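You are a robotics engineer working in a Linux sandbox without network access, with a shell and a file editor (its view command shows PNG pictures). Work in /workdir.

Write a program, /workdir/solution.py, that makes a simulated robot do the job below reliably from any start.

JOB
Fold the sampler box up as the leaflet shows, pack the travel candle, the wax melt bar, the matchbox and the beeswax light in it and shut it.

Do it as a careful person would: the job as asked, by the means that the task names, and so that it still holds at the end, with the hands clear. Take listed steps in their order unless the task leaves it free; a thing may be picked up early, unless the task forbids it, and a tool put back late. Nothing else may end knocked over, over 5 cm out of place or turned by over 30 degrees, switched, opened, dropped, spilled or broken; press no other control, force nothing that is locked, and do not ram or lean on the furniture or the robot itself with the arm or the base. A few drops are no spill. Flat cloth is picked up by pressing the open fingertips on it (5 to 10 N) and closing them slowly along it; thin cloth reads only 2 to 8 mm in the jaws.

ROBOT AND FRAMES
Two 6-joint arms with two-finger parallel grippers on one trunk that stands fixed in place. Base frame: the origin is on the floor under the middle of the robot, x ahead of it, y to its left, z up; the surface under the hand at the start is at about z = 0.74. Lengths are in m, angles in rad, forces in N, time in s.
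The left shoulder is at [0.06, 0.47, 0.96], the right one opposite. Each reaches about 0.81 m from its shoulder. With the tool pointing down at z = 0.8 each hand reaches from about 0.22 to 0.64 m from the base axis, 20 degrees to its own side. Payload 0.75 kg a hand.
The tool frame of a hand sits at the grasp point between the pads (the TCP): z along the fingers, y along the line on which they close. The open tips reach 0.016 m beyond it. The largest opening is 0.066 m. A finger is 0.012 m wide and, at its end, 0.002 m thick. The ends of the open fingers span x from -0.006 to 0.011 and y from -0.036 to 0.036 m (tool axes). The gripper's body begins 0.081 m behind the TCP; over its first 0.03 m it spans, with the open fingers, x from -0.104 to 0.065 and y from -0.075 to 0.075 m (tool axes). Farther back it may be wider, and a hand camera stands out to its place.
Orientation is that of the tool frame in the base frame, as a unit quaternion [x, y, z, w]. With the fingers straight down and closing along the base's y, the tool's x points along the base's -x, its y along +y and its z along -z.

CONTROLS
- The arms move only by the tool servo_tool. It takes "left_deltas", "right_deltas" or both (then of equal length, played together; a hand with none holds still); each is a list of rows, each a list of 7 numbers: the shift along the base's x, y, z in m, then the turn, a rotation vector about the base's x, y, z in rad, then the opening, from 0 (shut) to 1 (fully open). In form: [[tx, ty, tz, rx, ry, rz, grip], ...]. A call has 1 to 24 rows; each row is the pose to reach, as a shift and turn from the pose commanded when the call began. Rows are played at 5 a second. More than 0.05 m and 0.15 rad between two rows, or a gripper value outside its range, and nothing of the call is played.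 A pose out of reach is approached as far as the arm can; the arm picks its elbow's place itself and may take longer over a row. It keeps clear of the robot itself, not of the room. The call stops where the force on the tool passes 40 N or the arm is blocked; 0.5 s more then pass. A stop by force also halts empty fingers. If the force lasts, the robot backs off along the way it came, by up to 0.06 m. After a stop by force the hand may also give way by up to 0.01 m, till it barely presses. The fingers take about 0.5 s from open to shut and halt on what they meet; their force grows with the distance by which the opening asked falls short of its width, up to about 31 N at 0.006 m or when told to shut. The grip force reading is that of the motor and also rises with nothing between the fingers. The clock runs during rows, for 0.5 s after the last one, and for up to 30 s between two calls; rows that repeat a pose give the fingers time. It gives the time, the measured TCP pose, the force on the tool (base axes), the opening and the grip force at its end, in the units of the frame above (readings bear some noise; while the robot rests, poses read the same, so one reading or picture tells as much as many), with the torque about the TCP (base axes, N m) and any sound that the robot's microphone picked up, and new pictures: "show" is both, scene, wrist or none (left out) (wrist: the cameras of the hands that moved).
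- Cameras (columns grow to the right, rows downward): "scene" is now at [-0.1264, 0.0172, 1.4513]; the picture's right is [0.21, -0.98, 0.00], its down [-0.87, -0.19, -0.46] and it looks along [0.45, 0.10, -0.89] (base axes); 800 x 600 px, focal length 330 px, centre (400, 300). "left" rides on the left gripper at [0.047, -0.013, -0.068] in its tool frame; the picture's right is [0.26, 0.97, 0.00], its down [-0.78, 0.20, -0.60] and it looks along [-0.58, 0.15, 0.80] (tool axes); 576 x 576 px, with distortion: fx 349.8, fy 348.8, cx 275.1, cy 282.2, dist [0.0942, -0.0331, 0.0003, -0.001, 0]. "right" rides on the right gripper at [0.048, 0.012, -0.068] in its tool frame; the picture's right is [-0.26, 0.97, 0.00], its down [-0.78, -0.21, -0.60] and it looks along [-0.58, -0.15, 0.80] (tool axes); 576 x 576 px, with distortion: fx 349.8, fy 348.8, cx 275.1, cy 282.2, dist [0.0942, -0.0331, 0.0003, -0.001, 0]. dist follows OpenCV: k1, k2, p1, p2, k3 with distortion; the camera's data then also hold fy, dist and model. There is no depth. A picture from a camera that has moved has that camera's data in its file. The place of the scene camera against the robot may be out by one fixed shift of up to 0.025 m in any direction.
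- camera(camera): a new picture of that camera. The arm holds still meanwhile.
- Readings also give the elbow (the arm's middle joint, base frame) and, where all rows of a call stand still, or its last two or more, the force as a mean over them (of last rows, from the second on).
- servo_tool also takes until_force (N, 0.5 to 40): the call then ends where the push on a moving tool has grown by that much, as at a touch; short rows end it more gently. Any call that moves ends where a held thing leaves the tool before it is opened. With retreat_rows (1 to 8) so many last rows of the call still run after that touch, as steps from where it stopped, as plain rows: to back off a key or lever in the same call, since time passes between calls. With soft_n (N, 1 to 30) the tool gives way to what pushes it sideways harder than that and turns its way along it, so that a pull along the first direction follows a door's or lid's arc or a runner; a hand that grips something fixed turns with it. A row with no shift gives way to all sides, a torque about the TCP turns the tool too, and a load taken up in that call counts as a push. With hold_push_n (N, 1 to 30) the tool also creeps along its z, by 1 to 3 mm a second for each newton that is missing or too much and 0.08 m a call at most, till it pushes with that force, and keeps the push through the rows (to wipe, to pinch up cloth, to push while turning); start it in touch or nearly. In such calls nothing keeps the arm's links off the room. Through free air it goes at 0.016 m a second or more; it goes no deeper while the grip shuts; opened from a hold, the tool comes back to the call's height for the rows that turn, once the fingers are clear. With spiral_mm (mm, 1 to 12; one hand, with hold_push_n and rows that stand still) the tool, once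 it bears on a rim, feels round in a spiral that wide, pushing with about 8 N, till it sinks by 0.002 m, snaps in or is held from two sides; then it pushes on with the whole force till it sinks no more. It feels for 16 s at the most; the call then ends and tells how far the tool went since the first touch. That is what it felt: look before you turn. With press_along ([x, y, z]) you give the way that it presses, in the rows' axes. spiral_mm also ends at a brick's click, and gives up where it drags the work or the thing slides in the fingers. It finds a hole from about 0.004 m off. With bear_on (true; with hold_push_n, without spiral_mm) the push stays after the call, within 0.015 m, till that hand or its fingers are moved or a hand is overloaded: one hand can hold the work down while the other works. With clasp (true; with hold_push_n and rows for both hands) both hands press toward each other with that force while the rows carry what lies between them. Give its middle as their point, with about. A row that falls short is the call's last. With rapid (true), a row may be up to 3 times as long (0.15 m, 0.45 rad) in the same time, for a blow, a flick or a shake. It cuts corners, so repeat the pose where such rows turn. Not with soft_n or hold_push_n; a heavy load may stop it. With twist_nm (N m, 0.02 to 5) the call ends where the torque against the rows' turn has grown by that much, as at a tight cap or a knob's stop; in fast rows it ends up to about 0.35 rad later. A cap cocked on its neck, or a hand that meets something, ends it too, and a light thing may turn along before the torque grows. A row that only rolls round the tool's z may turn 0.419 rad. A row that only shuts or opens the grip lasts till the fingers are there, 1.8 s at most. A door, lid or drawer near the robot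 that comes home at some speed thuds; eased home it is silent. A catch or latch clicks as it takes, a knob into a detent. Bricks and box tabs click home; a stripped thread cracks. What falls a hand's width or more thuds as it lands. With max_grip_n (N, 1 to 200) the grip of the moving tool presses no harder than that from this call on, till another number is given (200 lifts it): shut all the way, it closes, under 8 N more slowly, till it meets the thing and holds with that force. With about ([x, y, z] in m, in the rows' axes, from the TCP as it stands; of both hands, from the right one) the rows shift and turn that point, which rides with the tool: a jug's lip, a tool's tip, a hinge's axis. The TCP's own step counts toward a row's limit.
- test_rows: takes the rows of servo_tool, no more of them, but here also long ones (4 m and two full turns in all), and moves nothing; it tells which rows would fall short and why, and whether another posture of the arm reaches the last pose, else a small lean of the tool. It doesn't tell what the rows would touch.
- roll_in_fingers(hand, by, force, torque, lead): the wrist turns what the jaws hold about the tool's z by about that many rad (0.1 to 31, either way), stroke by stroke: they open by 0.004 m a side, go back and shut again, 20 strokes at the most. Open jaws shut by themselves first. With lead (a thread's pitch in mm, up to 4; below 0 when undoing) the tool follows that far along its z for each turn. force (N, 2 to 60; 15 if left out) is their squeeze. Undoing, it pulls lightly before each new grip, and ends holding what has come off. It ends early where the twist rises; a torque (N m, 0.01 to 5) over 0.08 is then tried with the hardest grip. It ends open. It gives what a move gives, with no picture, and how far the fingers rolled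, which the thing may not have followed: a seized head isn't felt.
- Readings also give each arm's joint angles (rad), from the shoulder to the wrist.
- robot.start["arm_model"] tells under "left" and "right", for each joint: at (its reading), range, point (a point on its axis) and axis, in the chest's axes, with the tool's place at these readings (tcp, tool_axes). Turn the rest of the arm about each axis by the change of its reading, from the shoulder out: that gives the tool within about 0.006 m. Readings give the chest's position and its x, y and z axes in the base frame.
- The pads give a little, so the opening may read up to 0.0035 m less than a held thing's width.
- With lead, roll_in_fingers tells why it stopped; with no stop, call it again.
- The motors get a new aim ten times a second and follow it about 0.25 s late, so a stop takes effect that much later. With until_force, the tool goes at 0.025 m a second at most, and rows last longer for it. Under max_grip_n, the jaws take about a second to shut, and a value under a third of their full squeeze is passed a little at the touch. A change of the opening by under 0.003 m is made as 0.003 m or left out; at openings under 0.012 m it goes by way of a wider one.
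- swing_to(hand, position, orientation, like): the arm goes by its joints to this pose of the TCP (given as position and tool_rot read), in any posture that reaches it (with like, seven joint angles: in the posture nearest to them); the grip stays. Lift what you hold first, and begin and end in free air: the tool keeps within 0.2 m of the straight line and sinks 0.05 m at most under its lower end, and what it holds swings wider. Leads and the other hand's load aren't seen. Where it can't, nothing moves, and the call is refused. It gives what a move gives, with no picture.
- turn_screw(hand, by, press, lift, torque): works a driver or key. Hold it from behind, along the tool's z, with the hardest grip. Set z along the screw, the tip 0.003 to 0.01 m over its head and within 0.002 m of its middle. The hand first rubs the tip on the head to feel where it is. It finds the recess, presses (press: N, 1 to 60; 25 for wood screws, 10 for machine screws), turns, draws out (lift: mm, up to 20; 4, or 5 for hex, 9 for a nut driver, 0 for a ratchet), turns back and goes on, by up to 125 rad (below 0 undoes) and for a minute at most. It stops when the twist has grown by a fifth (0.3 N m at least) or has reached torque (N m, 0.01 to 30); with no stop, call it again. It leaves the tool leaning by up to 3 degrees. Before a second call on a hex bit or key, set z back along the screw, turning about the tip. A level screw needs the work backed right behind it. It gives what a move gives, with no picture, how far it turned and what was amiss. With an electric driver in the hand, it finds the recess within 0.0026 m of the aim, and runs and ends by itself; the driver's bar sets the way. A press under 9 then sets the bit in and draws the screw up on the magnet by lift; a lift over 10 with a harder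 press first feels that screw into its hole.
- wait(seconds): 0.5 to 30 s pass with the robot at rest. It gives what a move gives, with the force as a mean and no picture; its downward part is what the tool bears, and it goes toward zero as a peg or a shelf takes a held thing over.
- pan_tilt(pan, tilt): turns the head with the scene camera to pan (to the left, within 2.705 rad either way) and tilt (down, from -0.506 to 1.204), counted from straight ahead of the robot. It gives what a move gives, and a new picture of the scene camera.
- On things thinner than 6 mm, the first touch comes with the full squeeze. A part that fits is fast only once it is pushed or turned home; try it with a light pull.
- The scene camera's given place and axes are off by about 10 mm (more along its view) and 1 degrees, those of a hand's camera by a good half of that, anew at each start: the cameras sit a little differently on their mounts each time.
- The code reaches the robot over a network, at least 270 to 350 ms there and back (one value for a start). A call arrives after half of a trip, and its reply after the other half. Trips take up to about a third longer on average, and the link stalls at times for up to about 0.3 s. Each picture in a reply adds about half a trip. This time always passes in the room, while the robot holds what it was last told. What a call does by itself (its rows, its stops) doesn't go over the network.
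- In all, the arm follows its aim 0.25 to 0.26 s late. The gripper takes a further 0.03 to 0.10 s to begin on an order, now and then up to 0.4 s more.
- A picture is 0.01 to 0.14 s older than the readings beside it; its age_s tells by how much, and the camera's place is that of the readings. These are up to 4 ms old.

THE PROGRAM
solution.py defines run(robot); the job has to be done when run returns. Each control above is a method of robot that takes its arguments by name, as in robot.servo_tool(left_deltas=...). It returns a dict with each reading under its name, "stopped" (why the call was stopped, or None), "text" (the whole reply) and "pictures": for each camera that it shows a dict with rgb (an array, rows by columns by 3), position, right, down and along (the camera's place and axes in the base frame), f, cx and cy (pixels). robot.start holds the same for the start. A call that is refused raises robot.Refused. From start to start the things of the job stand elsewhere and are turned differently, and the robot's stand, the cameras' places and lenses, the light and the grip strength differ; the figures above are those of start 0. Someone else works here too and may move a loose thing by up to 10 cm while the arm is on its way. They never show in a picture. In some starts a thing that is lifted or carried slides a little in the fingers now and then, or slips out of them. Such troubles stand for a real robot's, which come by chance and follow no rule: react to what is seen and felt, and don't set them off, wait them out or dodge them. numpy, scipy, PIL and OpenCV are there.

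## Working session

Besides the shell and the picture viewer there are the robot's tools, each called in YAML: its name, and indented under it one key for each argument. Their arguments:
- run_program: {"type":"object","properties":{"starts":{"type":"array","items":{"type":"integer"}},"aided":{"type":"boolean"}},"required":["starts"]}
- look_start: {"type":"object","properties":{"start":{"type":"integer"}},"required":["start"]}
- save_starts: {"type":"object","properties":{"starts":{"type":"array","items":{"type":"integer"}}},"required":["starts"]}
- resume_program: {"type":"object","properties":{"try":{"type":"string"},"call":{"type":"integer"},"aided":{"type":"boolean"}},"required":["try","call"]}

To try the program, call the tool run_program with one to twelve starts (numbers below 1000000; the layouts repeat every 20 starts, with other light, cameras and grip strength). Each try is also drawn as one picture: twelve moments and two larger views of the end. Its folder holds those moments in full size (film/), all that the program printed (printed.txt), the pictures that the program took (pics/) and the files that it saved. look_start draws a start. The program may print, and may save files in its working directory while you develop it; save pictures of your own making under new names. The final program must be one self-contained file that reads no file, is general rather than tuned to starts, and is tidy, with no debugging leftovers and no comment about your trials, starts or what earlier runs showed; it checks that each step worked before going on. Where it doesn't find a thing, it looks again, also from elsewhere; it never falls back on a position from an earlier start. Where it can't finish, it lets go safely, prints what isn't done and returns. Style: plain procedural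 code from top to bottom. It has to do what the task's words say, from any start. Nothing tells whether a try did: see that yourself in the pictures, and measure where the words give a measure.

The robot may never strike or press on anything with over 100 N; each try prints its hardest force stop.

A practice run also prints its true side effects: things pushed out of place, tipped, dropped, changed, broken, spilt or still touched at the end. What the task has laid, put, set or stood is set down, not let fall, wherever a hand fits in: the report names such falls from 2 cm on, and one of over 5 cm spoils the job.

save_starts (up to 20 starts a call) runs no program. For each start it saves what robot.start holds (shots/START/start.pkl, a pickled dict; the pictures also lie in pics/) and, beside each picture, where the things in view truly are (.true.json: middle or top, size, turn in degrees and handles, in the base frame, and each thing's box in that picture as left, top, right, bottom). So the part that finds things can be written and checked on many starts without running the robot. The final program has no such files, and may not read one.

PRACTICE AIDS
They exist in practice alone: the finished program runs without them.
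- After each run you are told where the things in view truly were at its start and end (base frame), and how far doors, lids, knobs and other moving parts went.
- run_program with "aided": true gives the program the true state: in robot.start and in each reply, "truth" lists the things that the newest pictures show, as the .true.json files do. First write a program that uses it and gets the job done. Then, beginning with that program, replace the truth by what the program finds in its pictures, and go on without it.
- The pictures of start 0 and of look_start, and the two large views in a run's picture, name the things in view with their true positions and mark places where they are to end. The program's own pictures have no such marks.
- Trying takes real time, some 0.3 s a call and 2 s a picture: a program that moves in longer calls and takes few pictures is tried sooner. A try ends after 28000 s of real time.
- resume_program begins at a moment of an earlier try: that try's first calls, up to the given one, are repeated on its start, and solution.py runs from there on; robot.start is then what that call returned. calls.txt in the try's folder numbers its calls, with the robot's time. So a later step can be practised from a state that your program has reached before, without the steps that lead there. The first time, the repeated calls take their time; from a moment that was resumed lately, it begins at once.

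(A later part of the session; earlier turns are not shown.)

View /workdir/pics/m.png

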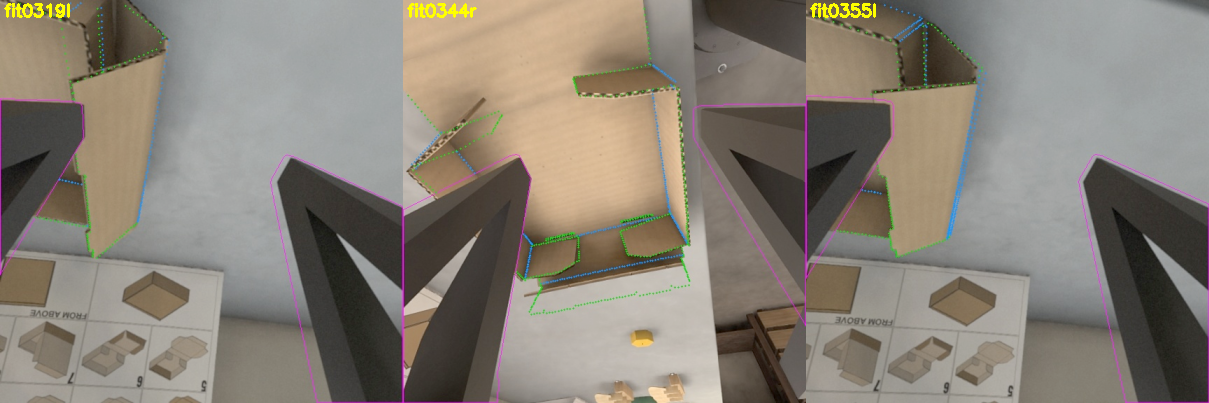

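```bash
cd /workdir; wc -l dev/main.py; grep -n "^def \|^[A-Z_]* = " dev/main.py | head -200
```

```text
1760 dev/main.py
9:HANDS = ("left", "right")
10:TABLE = 0.74
11:OPENING = 0.0659
12:DOWN = np.diag([-1.0, 1.0, -1.0])
13:UP = np.array([0.0, 0.0, 1.0])
14:JOINTS = [0, 1, 3, 4, 5, 6]
15:STIFFNESS = np.array([80.0, 220.0, 220.0, 15.0, 80.0, 12.0])
16:S = {}
25:def unit(v):
30:def mm(*values):
34:def rot(vector):
38:def rotvec(R):
42:def turn(axis, degrees):
46:def wrap(angle, period=2 * np.pi):
50:def bearing(way):
54:def tool(along, x_hint):
63:def shoulder(hand):
67:def forward(hand, q):
80:def inverse(hand, q, p, R):
94:def joint_lead(hand, q, side):
104:def joints(hand):
111:def true_pose(hand, q):
116:def pose(hand):
121:def goal(hand):
126:def solve(hand, q, p, R):
130:def pushing(hand, where, force, torque=np.zeros(3)):
137:def call(name, **arguments):
143:def begin(robot):
160:def camera_axes(picture):
164:def anchor(hand, side):
171:def between(a, b, step=0.03):
178:def plan(hand, path):
195:def bridge(last, aims):
206:def schedule(paths):
216:def drive(paths, touch=False, **options):
246:def settle(hand, where, within=0.001):
254:def shut_fingers(hand, force):
260:def project(view, points):
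272:def make_view(picture):
280:def sample(image, pixels, outside=0.0):
287:def normals(view, points, along, outward):
296:def peak(score, offsets, reach):
305:def finger_outline(width):
319:def fit_mount(view, width):
347:def block(near, far):
353:FINGER = [block((-2, 7.9, 0, 2.1, 16), (-26, 22, 5, 28, -50)), block((-24, 24, 4, 25, -44), (-30, 30, 4, 25, -56)),
355:PALM = [block((-26, 26, -76, 76, -81), (-26, 26, -76, 76, -108)), block((-48, 28, -28, 28, -92), (-48, 28, -28, 28, -200)),
359:def arm_parts(hand, fingers_only=False):
370:def flatten(view, image, centre, half, step):
379:def mark_arms(view, camera):
393:def add_tones(view, camera):
410:def likeness(view, name):
424:def corrected(view, x):
430:def hand_view(hand):
447:def scene_view():
457:CARD = 0.0028
462:def make_panels():
489:PANELS = make_panels()
490:NAMES = list(PANELS)
491:EARS = list(product(("front ear", "back ear"), (1, -1)))
494:def make_edges():
511:EDGES = make_edges()
514:def box_frame():
519:def fold(angles):
530:def hidden(eye, points, own, frames):
545:def visible_edges(view, angles, panels=None):
570:def edge_score(view, edges, offsets):
589:def fit_box(view, known, free, start, slack, reaches, panels=None):
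629:def family(names):
638:def prism(outline, bottom, top):
642:def panel_corners(angles):
646:def agreement(view, card, angles, panels):
657:def scan_angles(view, angles, unknown):
675:def share_found(counts):
679:def merit(fit):
683:def best_fit(view, angles, loose, first, panels=None):
697:def read_box(hand, view, unknown=None, first=False):
718:def ring(corners, radius):
724:ITEMS = {
732:def shadow(view, parts, place):
741:def paint(outlines, centre, half, step):
749:def locate(view, name, parts, guess, reach, turns, step):
763:def find_item(view, name, guess, reach):
772:def box_parts():
778:def find_box(view, guess, reach, turn_by):
785:def look(hand, unknown=None, first=False):
801:def on_map(layer, points):
806:def footprint(parts, places):
811:def clearance(blocked):
816:def map_room(view):
831:def slant(toward_x, toward_y, camera_side):
836:def lean(heading, degrees):
842:def tip_corners(opening):
847:def at(point, R, opening=0.0, lead=None):
858:def frame(name, angles):
863:def spot(name, point, angles):
869:def outward(name):
874:def polar(out, degrees):
879:def swing(hand, a, b):
896:def travel(hand, where, opening=None, height=0.11):
905:def push(hand, stroke, **options):
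917:def watch(hand, point, R, unknown=None, opening=1.0, height=0.11):
930:def hold(hand, point, R, force=14.0, opening=1.0):
938:def let_go(way=0.04 * UP):
946:def withdraw(hand, way):
953:def pad(point, R, opening, out):
961:def pry(hand, name, edge, R, end, over=20.0, narrow=0.5, squeeze=6.5):
993:def sweep(hand, name, edge, R, end, press=2.0, dwell=6.0):
1011:def swing_ear(hand, name, end):
1031:def way_to(target):
1036:def shares(change):
1040:def drag(contacts, target, force=6.0):
1066:def raise_front(hand):
1087:def roll(hand):
1120:def seat(hand):
1129:def fork(name, point, angles, camera_side, back=0.0):
1135:def clamp(hand, name, point, camera_side, tilt=0.0, force=0.0):
1148:def unclamp(hand):
1154:def carry(hand, name, point, camera_side, target):
1165:def lift_lid(hand, end=66.0):
1184:def lid_tip(angle, gap=0.0):
1196:SLOTS = {"wax melt bar": (0.031, -0.031), "matchbox": (-0.042, 0.033), "travel candle": (-0.042, -0.024), "beeswax light": (0.040, 0.029)}
1200:def side_of(hand):
1204:def hand_for(name):
1208:def park(*hands, height=0.146):
1214:def make_way(*hands):
1219:def step_aside():
1229:def survey(view, names):
1247:def grasps(hand, name, place):
1268:def choose_grasp(hand, name, place):
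1282:def spy(hand, name, reach):
1293:def holds(hand, width):
1297:def pick(hand, name):
1325:def release(hand, wider):
1331:def check_load():
1337:def set_down(p, R):
1349:def free_spot(hand, name, nearest, farthest):
1360:def put_aside():
1374:def slot(name, height):
1380:def is_packed(name):
1392:def roles():
1397:def station(place):
1401:def angle_of(name):
1405:def scene_box():
1416:def find_blank():
1452:def clear_away(name):
1462:def bring(place):
1485:def crease(hand, name, edge, R, view, end=80.0, over=20.0):
1495:def bend(hand, name, edge, R, view, wanted, end, press, ear=None):
1505:def raise_sides():
1535:def fold_ears(end):
1556:def roll_front():
1583:def fold_wings():
1609:def pack(name):
1632:def raise_lid():
1649:def lower_lid():
1666:def see_flap():
1673:def tuck_flap():
1699:def press_lid():
1711:def recover():
1725:def attempt(robot, step, *arguments):
1738:STEPS = [("finding the blank and the things", find_blank),
1752:def run(robot):
```

```bash
cd /workdir; sed -n 1,330p dev/main.py
```

```text
import re
from itertools import product

import numpy as np
import cv2
from scipy.optimize import least_squares
from scipy.spatial.transform import Rotation

HANDS = ("left", "right")
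TABLE = 0.74
OPENING = 0.0659
DOWN = np.diag([-1.0, 1.0, -1.0])
UP = np.array([0.0, 0.0, 1.0])
JOINTS = [0, 1, 3, 4, 5, 6]
STIFFNESS = np.array([80.0, 220.0, 220.0, 15.0, 80.0, 12.0])
S = {}


class Failed(Exception):
    """A step could not be done."""


# ---------------------------------------------------------------- geometry

def unit(v):
    v = np.asarray(v, float)
    return v / np.linalg.norm(v, axis=-1, keepdims=True)


def mm(*values):
    return np.array(values) / 1000


def rot(vector):
    return cv2.Rodrigues(np.asarray(vector, float))[0]


def rotvec(R):
    return Rotation.from_matrix(R).as_rotvec()


def turn(axis, degrees):
    return rot(unit(axis) * np.radians(degrees))


def wrap(angle, period=2 * np.pi):
    return (angle + period / 2) % period - period / 2


def bearing(way):
    return np.arctan2(way[1], way[0])


def tool(along, x_hint):
    """Tool orientation with the fingers pointing along a direction."""
    z = unit(along)
    x = unit(np.asarray(x_hint, float) - z * (z @ x_hint))
    return np.c_[x, np.cross(z, x), z]


# ---------------------------------------------------------------- arms

def shoulder(hand):
    return S["arm"][hand]["point"][0]


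def forward(hand, q):
    """Tool position and axes, joint points and joint axes for six joint angles."""
    m = S["arm"][hand]
    R, t, points, axes = np.eye(3), np.zeros(3), [], []
    for point, axis, angle in zip(m["point"], m["axis"], q - m["at"]):
        points.append(R @ point + t)
        axes.append(R @ axis)
        step = rot(axis * angle)
        t = t + R @ (point - step @ point)
        R = R @ step
    return R @ m["tcp"] + t, R @ m["axes"], np.array(points), np.array(axes)


def inverse(hand, q, p, R):
    """Joint angles near q for a tool pose, and how far they fall short."""
    low, high = S["arm"][hand]["range"].T
    for _ in range(40):
        p1, R1, points, axes = forward(hand, q)
        error = np.r_[p - p1, 0.2 * cv2.Rodrigues(R @ R1.T)[0].ravel()]
        if np.linalg.norm(error) < 5e-5:
            break
        jac = np.vstack([np.cross(axes, p1 - points).T, 0.2 * axes.T])
        step = jac.T @ np.linalg.solve(jac @ jac.T + 1e-5 * np.eye(6), error)
        q = np.clip(q + step * min(1.0, 0.25 / (np.abs(step).max() + 1e-12)), low, high)
    return q, np.linalg.norm(error)


def joint_lead(hand, q, side):
    """How far each joint's command has to lead it against friction and sag."""
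    p, _, points, axes = forward(hand, q)
    lever = 0.4 * (points[1] + points[2]) + 0.35 * (points[2] + points[4]) + 0.45 * (points[4] + p) - 2.4 * points[1]
    load = 9.81 * axes[1] @ np.cross(UP, lever)
    lead = side * np.array([0.003, 0.0085 + 0.0016 * abs(load), 0.009, 0.0032, 0.0055, 0.0033])
    lead[1] -= 0.0034 * load
    return lead


def joints(hand):
    """Measured joint angles, refined by the finer pose reading."""
    q = np.array(S["reply"][hand + "_joint angles"])[JOINTS]
    R = Rotation.from_quat(S["reply"][hand + "_tool_rot"]).as_matrix()
    return inverse(hand, q, np.array(S["reply"][hand + "_position"]), R)[0]


def true_pose(hand, q):
    p, R = forward(hand, q)[:2]
    return p + S["shift"][hand], S["twist"][hand] @ R


def pose(hand):
    """Where the tool is."""
    return true_pose(hand, joints(hand))


def goal(hand):
    """Where the tool was last sent."""
    return true_pose(hand, S["goal"][hand])


def solve(hand, q, p, R):
    return inverse(hand, q, p - S["shift"][hand], S["twist"][hand].T @ R)


def pushing(hand, where, force, torque=np.zeros(3)):
    """Where to send the tool so that, held up at a pose, its fingertips push with a force and a torque."""
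    q = solve(hand, S["goal"][hand], *where[:2])[0]
    p, R, points, axes = forward(hand, q)
    return true_pose(hand, q + (np.cross(axes, p + 0.016 * R[:, 2] - points) @ force + axes @ torque) / STIFFNESS) + where[2:]


def call(name, **arguments):
    S["reply"] = {**S["reply"], **getattr(S["robot"], name)(**arguments)}
    S["clicks"] += S["reply"]["text"].count("click")
    return S["reply"]


def begin(robot):
    start = robot.start
    S.update(robot=robot, reply=start, clicks=0, arm={}, shift={}, twist={}, goal={}, command={}, side={}, grip={},
             mount={}, given={}, holding={}, load=None, table={}, scene=np.zeros(6), items={}, angles={}, box=np.zeros(3))
    chest = np.array(start["chest position"])
    for hand in HANDS:
        m = start["arm_model"][hand]
        S["arm"][hand] = dict(point=np.array(m["point"])[JOINTS] + chest, axis=unit(np.array(m["axis"])[JOINTS]),
                              at=np.array(m["at"])[JOINTS], range=np.array(m["range"])[JOINTS] + [0.04, -0.04],
                              tcp=np.array(m["tcp"]) + chest, axes=Rotation.from_matrix(np.array(m["tool_axes"]).T).as_matrix())
        S["shift"][hand], S["twist"][hand] = np.zeros(3), np.eye(3)
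        S["grip"][hand] = min(1.0, start[hand + "_width"] / OPENING)
        anchor(hand, np.zeros(6))
        picture, (p, R) = start["pictures"][hand], pose(hand)
        S["given"][hand] = ((picture["position"] - p) @ R, R.T @ camera_axes(picture))


def camera_axes(picture):
    return Rotation.from_matrix(np.c_[picture["right"], picture["down"], picture["along"]]).as_matrix()


def anchor(hand, side):
    """Take the measured posture as the one that the present command stands for."""
    S["side"][hand] = side
    S["goal"][hand] = q = joints(hand)
    S["command"][hand] = q + joint_lead(hand, q, side)


def between(a, b, step=0.03):
    """Poses on the straight way from a to b, without a."""
    shift, vector = b[0] - a[0], rotvec(b[1] @ a[1].T)
    n = int(max(np.linalg.norm(shift) / step, np.linalg.norm(vector) / min(0.12, 8 * step))) + 1
    return [(a[0] + shift * k / n, rot(vector * k / n) @ a[1]) for k in range(1, n + 1)]


def plan(hand, path):
    """Joint commands for a path, each joint led by its friction in the way that it is about to go."""
    q = held = S["goal"][hand]
    side, grip, steps = S["side"][hand], S["grip"][hand], []
    for point in path:
        target, short = solve(hand, q, point[0], point[1])
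        if short > 0.002:
            raise Failed(f"the {hand} hand cannot reach {np.round(point[0], 3)}")
        moving = ((np.abs(target - held) > 0.0012) | ((target - held) * side > 0)) & (hand not in S["holding"])
        side, held = np.where(moving, np.sign(target - held), side), np.where(moving, target, held)
        if not steps:
            steps.append((q + joint_lead(hand, q, side), q, side, grip))
        q, grip = target, point[2] if len(point) > 2 else grip
        steps.append((q + joint_lead(hand, q, side), q, side, grip))
    return steps


def bridge(last, aims):
    """Rows, short enough for the controls, that lead from one set of joint commands to the next."""
    n = 1
    for hand, aim in aims.items():
        (p0, R0), (p1, R1) = forward(hand, last[hand][0])[:2], forward(hand, aim[0])[:2]
        n = max(n, 1 + int(max(np.linalg.norm(p1 - p0) / 0.046, np.linalg.norm(rotvec(R1 @ R0.T)) / 0.138,
                               np.abs(aim[0] - last[hand][0]).max() / 0.25)))
    return [{hand: (*[a + (b - a) * k for a, b in zip(last[hand][:2], aim)], *aim[2:]) for hand, aim in aims.items()}
            for k in np.arange(1, n + 1) / n]


def schedule(paths):
    """Rows in which the hands pass the points of their paths together."""
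    plans = {hand: plan(hand, path) for hand, path in paths.items()}
    last, rows = {hand: (S["command"][hand], S["goal"][hand]) for hand in plans}, []
    for index in range(max(len(steps) for steps in plans.values())):
        aims = {hand: steps[min(index, len(steps) - 1)] for hand, steps in plans.items()}
        rows, last = rows + bridge(last, aims), aims
    return rows


def drive(paths, touch=False, **options):
    """Play a path for one hand or both; with touch the arms may be left pressing on something.

    Card that slides from between the fingers does not end a path with touch; any other stop is a failure."""
    rows = schedule(paths)
    while rows:
        part, arguments = rows[:24], dict(options)
        for hand in paths:
            p0, R0 = forward(hand, S["command"][hand])[:2]
            deltas = arguments[hand + "_deltas"] = []
            for row in part:
                S["command"][hand], S["goal"][hand], S["side"][hand], S["grip"][hand] = row[hand]
                p, R = forward(hand, S["command"][hand])[:2]
                deltas.append([float(v) for v in (*(p - p0), *rotvec(R @ R0.T), S["grip"][hand])])
        stopped = call("servo_tool", **arguments)["stopped"]
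        if not stopped:
            rows = rows[24:]
            continue
        for hand in HANDS:
            anchor(hand, np.zeros(6))
        row = re.search(r"row (\d+).*held thing", stopped)
        if not (touch and row):
            raise Failed(f"the move was stopped: {stopped}")
        rows = rows[min(int(row[1]), len(part)) - 1:]
        rows = bridge({hand: (S["command"][hand], S["goal"][hand]) for hand in paths}, rows[0]) + rows[1:]
    if not touch:
        for hand in paths:
            anchor(hand, S["side"][hand])


def settle(hand, where, within=0.001):
    """Move through free air and correct what the arm missed."""
    for _ in range(4):
        drive({hand: between(goal(hand), where)})
        if np.linalg.norm(pose(hand)[0] - where[0]) < within:
            break


def shut_fingers(hand, force):
    drive({hand: [goal(hand) + (0,)] * 5}, touch=True, max_grip_n=force)


# ---------------------------------------------------------------- cameras

def project(view, points):
    """Pixels of points, for a view with its position p and axes R."""
    local = (np.asarray(points, float) - view["p"]) @ view["R"]
    depth = np.maximum(local[..., 2], 1e-3)
    x, y = local[..., 0] / depth, local[..., 1] / depth
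    k1, k2, p1, p2, k3 = view["dist"]
    r2 = np.minimum(x * x + y * y, 1.8)
    gain = 1 + r2 * (k1 + r2 * (k2 + r2 * k3))
    x, y = x * gain + 2 * p1 * x * y + p2 * (r2 + 2 * x * x), y * gain + p1 * (r2 + 2 * y * y) + 2 * p2 * x * y
    return np.stack([x, y], -1) * view["focal"] + view["centre"]


def make_view(picture):
    rgb = cv2.GaussianBlur(picture["rgb"].astype(np.float32), (0, 0), 0.7)
    return dict(rgb=picture["rgb"], light=np.log(rgb.mean(2) + 12), grey=rgb.mean(2),
                p=np.array(picture["position"], float), R=camera_axes(picture),
                focal=np.array([picture["f"], picture.get("fy", picture["f"])]), centre=np.array([picture["cx"], picture["cy"]]),
                dist=np.array(picture.get("dist", np.zeros(5)), float))


def sample(image, pixels, outside=0.0):
    if not pixels.size:
        return np.zeros(pixels.shape[:-1])
    grid = pixels.reshape(-1, *pixels.shape[-2:]).astype(np.float32)
    return cv2.remap(image, grid, None, cv2.INTER_LINEAR, borderValue=outside).reshape(pixels.shape[:-1])


def normals(view, points, along, outward):
    """Pixels of edge points and the edges' outward normals in the picture."""
    pixels = project(view, points)
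    tangent = project(view, points + 5e-4 * along) - pixels
    normal = unit(np.c_[tangent[:, 1], -tangent[:, 0]] + 1e-9)
    away = project(view, points + 5e-4 * outward) - pixels
    return pixels, normal * np.where((normal * away).sum(1) < 0, -1.0, 1.0)[:, None]


def peak(score, offsets, reach):
    """Offset and height of each row's best peak, nearer ones preferred."""
    rows = np.arange(len(score))
    best = np.clip((score * np.exp(-(offsets / (1.3 * reach)) ** 2)).argmax(1), 2, len(offsets) - 3)
    height = score[rows, best]
    weight = np.stack([np.maximum(score[rows, best + k] - 0.5 * height, 0) for k in range(-2, 3)], 1) + 1e-9
    return offsets[best] + 0.5 * (weight @ np.arange(-2, 3)) / weight.sum(1), height


def finger_outline(width):
    """Points, directions and outward hints along the silhouette of both fingertips, in tool axes."""
    rows = []
    for sign in (1, -1):
        y = width * 500
        for a, b, n in (([7.9, y + 2.1, 16], [13.2, y + 11.95, -9], 14), ([7.9, y, 16], [-2, y, 16], 7),
                        ([-2, y, 16], [-10.3, y + 2.1, -9], 14)):
            a, b = np.array(a) * [1, sign, 1], np.array(b) * [1, sign, 1]
            for point in np.linspace(a, b, n + 2)[1:-1]:
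                rows.append(np.r_[point / 1000, unit(b - a), unit(point - [3, sign * (y + 3), 4])])
    rows = np.array(rows)
    return rows[:, :3], rows[:, 3:6], rows[:, 6:]


def fit_mount(view, width):
    """The camera's place on the hand, from the fingertips in its picture (view in tool axes)."""
    points, along, outward = finger_outline(width)

    def moved(x):
        return dict(view, p=view["p"] + x[3:], R=rot(x[:3]) @ view["R"])

    def contrast(pixels, normal, gap):
        inner, outer = sample(view["light"], pixels - gap * normal), sample(view["light"], pixels + gap * normal)
        return np.clip(outer - inner, -0.2, 0.6) * (inner < np.log(110))

    grid = np.stack(np.meshgrid(*[np.arange(-0.018, 0.0181, 0.0012)] * 3), -1).reshape(-1, 3)
```

```bash
cd /workdir; sed -n 455,720p dev/main.py
```

```text
# The box frame lies on the table under the middle of the bottom: y points to the lid, z up.
CARD = 0.0028
SIDE_X, WALL_Y, EAR_Y, WALL_TOP, LID_Y, FLAP_Y, WING_X = 0.0864, 0.0815, 0.0782, 0.1308, 0.1306, 0.2835, 0.0821
SIDE_HEIGHT, WALL_WIDTH = 0.0496, 0.0068


def make_panels():
    """Each panel's parent, hinge point, hinge axis and outline in the flat blank (parents first)."""
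    def mirrored(half):
        return half + [(-x, y) for x, y in half[::-1]]

    panels = {
        "bottom": (None, (0, 0), (1, 0), mirrored([(86.4, -81.5), (86.4, 81.5)])),
        "front": ("bottom", (0, -81.5), (-1, 0), mirrored([(88.2, -130.8), (88.2, -85.5), (86.4, -81.5)])),
        "top": ("front", (0, -130.8), (-1, 0), mirrored([(86, -137.6), (88.2, -130.8)])),
        "inner": ("top", (0, -137.6), (-1, 0), mirrored([(30.1, -185.8), (32.1, -188.8), (63.3, -188.8), (65.3, -185.8),
                                                       (81.2, -185.8), (84.2, -137.6)])),
        "back": ("bottom", (0, 81.5), (1, 0), mirrored([(86.7, 81.5), (86.7, 130.6)])),
        "lid": ("back", (0, 130.6), (1, 0), mirrored([(82.1, 130.6), (82.1, 283.5)])),
        "flap": ("lid", (0, 283.5), (1, 0), mirrored([(77.8, 283.5), (65.7, 324.9)])),
    }
    for s in (1, -1):
        for name, parent, point, axis, outline in (
                ("side", "bottom", (86.4, 0), (0, -s), [(86.4, -78.2), (136, -78.2), (136, 78.2), (86.4, 78.2)]),
                ("front ear", ("side", s), (0, -78.2), (-1, 0), [(90.1, -139.4), (123.9, -139.4), (134.1, -119.4), (134.1, -78.2), (90.1, -78.2)]),
                ("back ear", ("side", s), (0, 78.2), (1, 0), [(90.1, 78.2), (134.1, 78.2), (134.1, 114.6), (124, 134.5), (90.1, 134.5)]),
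                ("wing", "lid", (82.1, 0), (0, -s), [(82.1, 136), (90, 138.2), (96, 141.9), (106.8, 152.7), (115.8, 166.9), (123.3, 182.2),
                                                     (123.3, 261.3), (82.1, 277.8)])):
            panels[name, s] = (parent, (s * point[0], point[1]), axis, [(s * x, y) for x, y in outline][::s])
    return {name: dict(parent=parent, point=np.r_[np.array(point) / 1000, CARD / 2], axis=np.r_[axis, 0.0], outline=np.array(outline) / 1000)
            for name, (parent, point, axis, outline) in panels.items()}


PANELS = make_panels()
NAMES = list(PANELS)
EARS = list(product(("front ear", "back ear"), (1, -1)))


def make_edges():
    """Points along all panel edges: panel, the panel whose hinge the edge is (or -1), place, direction."""
    slots = [np.array([(s * 29.3, -78.2), (s * 29.3, -73.6), (s * 66.1, -73.6), (s * 66.1, -78.2)][::s]) / 1000 for s in (1, -1)]
    rows = []
    for index, name in enumerate(NAMES):
        hinges = [k for k, other in enumerate(NAMES) if k and (other == name or PANELS[other]["parent"] == name)]
        for outline in [PANELS[name]["outline"]] + (slots if name == "bottom" else []):
            for a, b in zip(outline, np.roll(outline, -1, 0)):
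                n = max(1, int(np.linalg.norm(b - a) / 0.003))
                for k in range(n):
                    point = a + (b - a) * (k + 0.5) / n
                    on = [h for h in hinges if abs(np.cross(PANELS[NAMES[h]]["axis"], np.r_[point, 0] - PANELS[NAMES[h]]["point"])[2]) < 2e-4]
                    rows.append((index, on[0] if on else -1, *point, CARD / 2, *unit(b - a), 0))
    rows = np.array(rows)
    return rows[:, 0].astype(int), rows[:, 1].astype(int), rows[:, 2:5], rows[:, 5:8]


EDGES = make_edges()


def box_frame():
    x, y, yaw = S["box"]
    return np.array([x, y, TABLE]), rot([0, 0, yaw])


def fold(angles):
    """Rotation and shift of every panel from the flat blank into the base frame."""
    origin, axes = box_frame()
    frames = {None: (axes, origin)}
    for name, panel in PANELS.items():
        R, t = frames[panel["parent"]]
        step = rot(panel["axis"] * np.radians(angles.get(name, 0.0)))
        frames[name] = (R @ step, t + R @ (panel["point"] - step @ panel["point"]))
    return np.array([frames[name][0] for name in NAMES]), np.array([frames[name][1] for name in NAMES])


def hidden(eye, points, own, frames):
    """Which points lie behind another panel."""
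    covered = np.zeros(len(points), bool)
    for index, name in enumerate(NAMES):
        a, b = (eye - frames[1][index]) @ frames[0][index], (points - frames[1][index]) @ frames[0][index]
        face = CARD if a[2] > CARD / 2 else 0.0
        k = (face - a[2]) / (b[:, 2] - a[2] + 1e-12)
        hit = a[:2] + k[:, None] * (b[:, :2] - a[:2])
        outline = cv2.convexHull(PANELS[name]["outline"].astype(np.float32))[:, 0]
        sides = unit(np.roll(outline, -1, 0) - outline)
        depth = (sides[:, 0] * (hit[:, 1:] - outline[:, 1]) - sides[:, 1] * (hit[:, :1] - outline[:, 0])).min(1)
        covered |= (own != index) & (k > 0) & (np.abs(b[:, 2] - face) > 0.001) & (k < 1) & (depth > -0.001)
    return covered


def visible_edges(view, angles, panels=None):
    """The edges that a view should show. The fluted cut faces, which run along y in the blank, count as dark lines."""
    panel, hinge, flat, along = [part if panels is None else part[np.isin(EDGES[0], panels)] for part in EDGES]
    frames = fold(angles)
    outward = np.cross(along, UP)
    sight = np.einsum("nij,ni->nj", frames[0][panel], view["p"] - frames[1][panel]) - flat
    distance, face = np.linalg.norm(sight, axis=1), np.sign(sight[:, 2])
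    bend = np.where(hinge < 0, 0.0, np.array([angles.get(name, 0.0) for name in NAMES])[hinge])
    width = (hinge < 0) * (sight * outward).sum(1) / distance ** 2 * CARD * view["focal"][0]
    cut, fluted, broad = width > 0.8, np.abs(along[:, 1]) > 0.6, np.abs(sight[:, 2]) > 0.1 * distance
    line = cut & fluted & (width > 2.5)
    inset = np.where(face > 0, np.tan(np.radians(np.clip(bend, 0, 110)) / 2), 0)
    depth = np.where(line, 0, np.where(cut & ~fluted, -face, face))
    flat = flat + (UP * depth[:, None] - outward * inset[:, None]) * CARD / 2
    outward = np.where(cut[:, None], -face[:, None] * UP, outward)
    points, along, outward = [np.einsum("nij,nj->ni", frames[0][panel], part) for part in (flat, along, outward)]
    points = points + frames[1][panel]
    pixels, normal = normals(view, points, along, outward)
    keep = ((hinge < 0) | (bend > 25)) & (broad | cut) & np.all((pixels > 4) & (pixels < np.array(view["grey"].shape[::-1]) - 5), 1)
    keep &= ((points - view["p"]) @ view["R"][:, 2] > 0.02) & (sample(view["arm"], pixels, 1.0) < 0.5)
    keep[keep] = ~hidden(view["p"], points[keep], panel[keep], frames)
    edges = dict(panel=panel, flat=flat, pixel=pixels, normal=normal, crease=hinge >= 0, dark=cut & fluted, line=line * width)
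    return {key: value[keep] for key, value in edges.items()}


def edge_score(view, edges, offsets):
    """How much the picture looks like each edge, at some offsets across it."""
    normal, width = edges["normal"][:, None], edges["line"][:, None, None]
    pixels = edges["pixel"][:, None] + normal * offsets[:, None]
    step = sample(view["light"], pixels - normal, 4.5) - sample(view["light"], pixels + normal, 4.5)
    warm = sample(view["warm"], pixels - 2 * normal)
    score = np.where(edges["dark"][:, None], step, np.abs(step)) + 1.35 * np.maximum(warm - sample(view["warm"], pixels + 2 * normal), 0)
    run = normal[..., ::-1] * [1, -1] * width
    middle, *sides = [np.mean([sample(view["light"], pixels + across * normal + k * run, 4.5) for k in (-0.6, -0.3, 0, 0.3, 0.6)], 0)
                      for across in (0, 0.5 * width + 1, -0.5 * width - 1)]
    ridge = 0.7 * np.minimum(*sides) + 0.3 * np.maximum(*sides) - middle
    score = np.where(width[..., 0] > 0, ridge * (sample(view["warm"], pixels) > 0.12), score * (warm > 0.18))
    return score * (sample(view["arm"], pixels + normal, 1.0) < 0.5)


# How far a view may be out before and after its camera is set right: turns about x, y and z, then shifts along them.
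LOOSE, TIGHT = (0.06, 0.06, 0.08, 0.025, 0.025, 0.012), (0.01, 0.01, 0.04, 0.01, 0.01, 0.004)


def fit_box(view, known, free, start, slack, reaches, panels=None):
    """Fit the view's pose and some hinge angles (free gives how far each may be out) to the card's edges.

    Returns the view's correction (turn about the tool, shift), the angles, each panel's edge points (found, expected) and a merit."""
    prior = np.r_[slack, list(free.values())]
    floor = np.r_[[-np.inf] * 6, [-known.get(name, 0.0) - 60 * (name in EARS) for name in free]]

    def unpack(x):
        return corrected(view, x), {**known, **{name: known.get(name, 0.0) + change for name, change in zip(free, x[6:])}}

    x = np.maximum(np.r_[start[:6], np.zeros(len(free))], floor)
    for reach in reaches:
        edges = visible_edges(*unpack(x), panels)
        panel, normal = edges["panel"], edges["normal"]
        if len(panel) < 12:
            return x, dict(known), np.zeros((len(NAMES), 2)), -np.inf
        offsets = np.arange(-reach - 1, reach + 1.1, 0.5)
        offset, height = peak(edge_score(view, edges, offsets), offsets, reach)
        found = edges["pixel"] + normal * offset[:, None]
        weight = np.clip((height - 0.05) / 0.15, 0, 1) * np.where(edges["crease"], 0.4, 1.0)

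        def misfit(x):
            moved, angles = unpack(x)
            R, t = fold(angles)
            return ((project(moved, np.einsum("nij,nj->ni", R[panel], edges["flat"]) + t[panel]) - found) * normal).sum(1)

        error = misfit(x)
        slopes = np.stack([(misfit(x + d) - error) / 0.01 for d in np.diag(prior) * 0.01], 1)
        for _ in range(4):
            w, jac = weight / (1 + (error / (0.3 * reach)) ** 2) / (0.6 * reach) ** 2, slopes.copy()
            for _ in range(4):
                step = np.linalg.solve(jac.T @ (jac * w[:, None]) + np.eye(len(x)), jac.T @ (w * error) + x / prior)
                jac[:, (x <= floor + 0.2) & (x - prior * step < floor)] = 0
            x = np.maximum(x - prior * step, floor)
            error = misfit(x)
    hit = (weight > 0) & (np.abs(error) < 1.2 + 0.15 * edges["line"])
    counts = np.stack([np.bincount(panel, use * np.where(edges["crease"], 0.3, 1.0), len(NAMES)) for use in (hit, hit | ~edges["crease"])], 1)
    return x, unpack(x)[1], counts, counts.sum(0) @ [1.5, -0.5] - 0.25 * ((x / prior)[6:] ** 2).sum()


def family(names):
    """Indices of these panels and of all that hang on them."""
    found = []
    for index, name in enumerate(NAMES):
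        if name in names or (index and NAMES.index(PANELS[name]["parent"]) in found):
            found.append(index)
    return found


def prism(outline, bottom, top):
    return np.array([(*point, z) for point in outline for z in (bottom, top)])


def panel_corners(angles):
    return [prism(PANELS[name]["outline"], 0, CARD) @ R.T + t for name, R, t in zip(NAMES, *fold(angles))]


def agreement(view, card, angles, panels):
    """How well some panels explain the picture: their edges, and the card's colour in their silhouette."""
    edges = visible_edges(view, angles, panels)
    found = np.clip((edge_score(view, edges, np.arange(-2.0, 2.1)).max(1, initial=0) - 0.05) / 0.15, 0, 1)
    covered = np.zeros(card.shape, np.uint8)
    for corners in panel_corners(angles):
        if ((corners - view["p"]) @ view["R"][:, 2]).min() > 0.02:
            cv2.fillConvexPoly(covered, cv2.convexHull(np.round(4 * project(view, corners) - 6).astype(np.int32)), 1, shift=4)
    return ((found - 0.3) * np.where(edges["crease"], 0.4, 1.0)).sum() + 0.15 * card[covered > 0].sum()


def scan_angles(view, angles, unknown):
    """The angles of some hinges, each within a range, that explain the picture best."""
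    card = cv2.resize(likeness(view, "box").astype(np.float32), None, fx=0.25, fy=0.25, interpolation=cv2.INTER_AREA)
    angles = dict(angles)
    chains = [[name for name in unknown if NAMES.index(name) in family([root])] for root in unknown]
    for chain in [chain for chain in chains if not any(set(chain) < set(other) for other in chains)]:
        def vote(trial):
            return agreement(view, card, {**angles, **dict(zip(chain, trial))}, family(chain))

        step = (2.0, 5.0, 9.0)[len(chain) - 1]
        trials = sorted(product(*[np.arange(unknown[name][0], unknown[name][1] + 0.1, step) for name in chain]), key=vote)[-4:]
        while step > 2:
            step /= 2
            trials = [max(trial + step * np.array(list(product((-1, 0, 1), repeat=len(chain)))), key=vote) for trial in trials]
        angles.update(zip(chain, max(trials, key=vote)))
    return angles


def share_found(counts):
    return counts[:, 0].sum() / max(counts[:, 1].sum(), 30)


def merit(fit):
    return fit[3]


def best_fit(view, angles, loose, first, panels=None):
    """The best of several fits that begin at different places."""
    if first:
        return fit_box(view, angles, {}, np.zeros(6), LOOSE, (40, 30, 30, 22, 22, 15, 10, 6, 4, 3, 2))
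    fits = {}
    for dx, dy in product((0, -0.01, 0.01), repeat=2):
        x = fit_box(view, angles, {}, np.r_[0, 0, 0, dx, dy, 0], TIGHT, (24, 16, 10, 6), panels)[0]
        if all(np.linalg.norm(x[3:] - other) > 0.001 for other in fits):
            fits[tuple(x[3:])] = fit = fit_box(view, angles, loose, x, TIGHT, (8, 5, 3, 2), panels)
            if share_found(fit[2]) > 0.96:
                break
    return max(fits.values(), key=merit)


def read_box(hand, view, unknown=None, first=False):
    """Correct the box's place and angles and the hand's pose from a view; tells whether it shows them well enough.

    Unknown gives the range to search for hinges that may stand anywhere; the others that have been bent are roughly known."""
    unknown = unknown or {}
    loose = {name: 8.0 if name in unknown else 1.5 for name in NAMES if name in unknown or abs(S["angles"].get(name, 0.0)) > 3}
    fits = [best_fit(view, S["angles"], loose, first)]
    if unknown and share_found(fits[0][2]) < 0.96:
        x, angles = best_fit(view, S["angles"], loose, first, np.setdiff1d(range(len(NAMES)), family(unknown)))[:2]
        fits.append(best_fit(view, scan_angles(corrected(view, x), angles, unknown), loose, first))
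    x, angles, counts, _ = max(fits, key=merit)
    if share_found(counts) < (0.8 if first else 0.6) or any(counts[family([name]), 0].sum() < 8 for name in unknown):
        return False
    twist, move_by = x[:3] * [1, 1, 0], x[3:6] * UP
    S["box"] = np.r_[view["tcp"][:2] + rot(-x[2] * UP)[:2, :2] @ (S["box"][:2] - view["tcp"][:2] - x[3:5]), S["box"][2] - x[2]]
    S["angles"], S["shift"][hand], S["twist"][hand] = angles, S["shift"][hand] + move_by, rot(twist) @ S["twist"][hand]
    return True


# ---------------------------------------------------------------- finding things

def ring(corners, radius):
    angles = 2 * np.pi * (np.arange(corners) + 0.5) / corners
    return radius * np.c_[np.cos(angles), np.sin(angles)]
```

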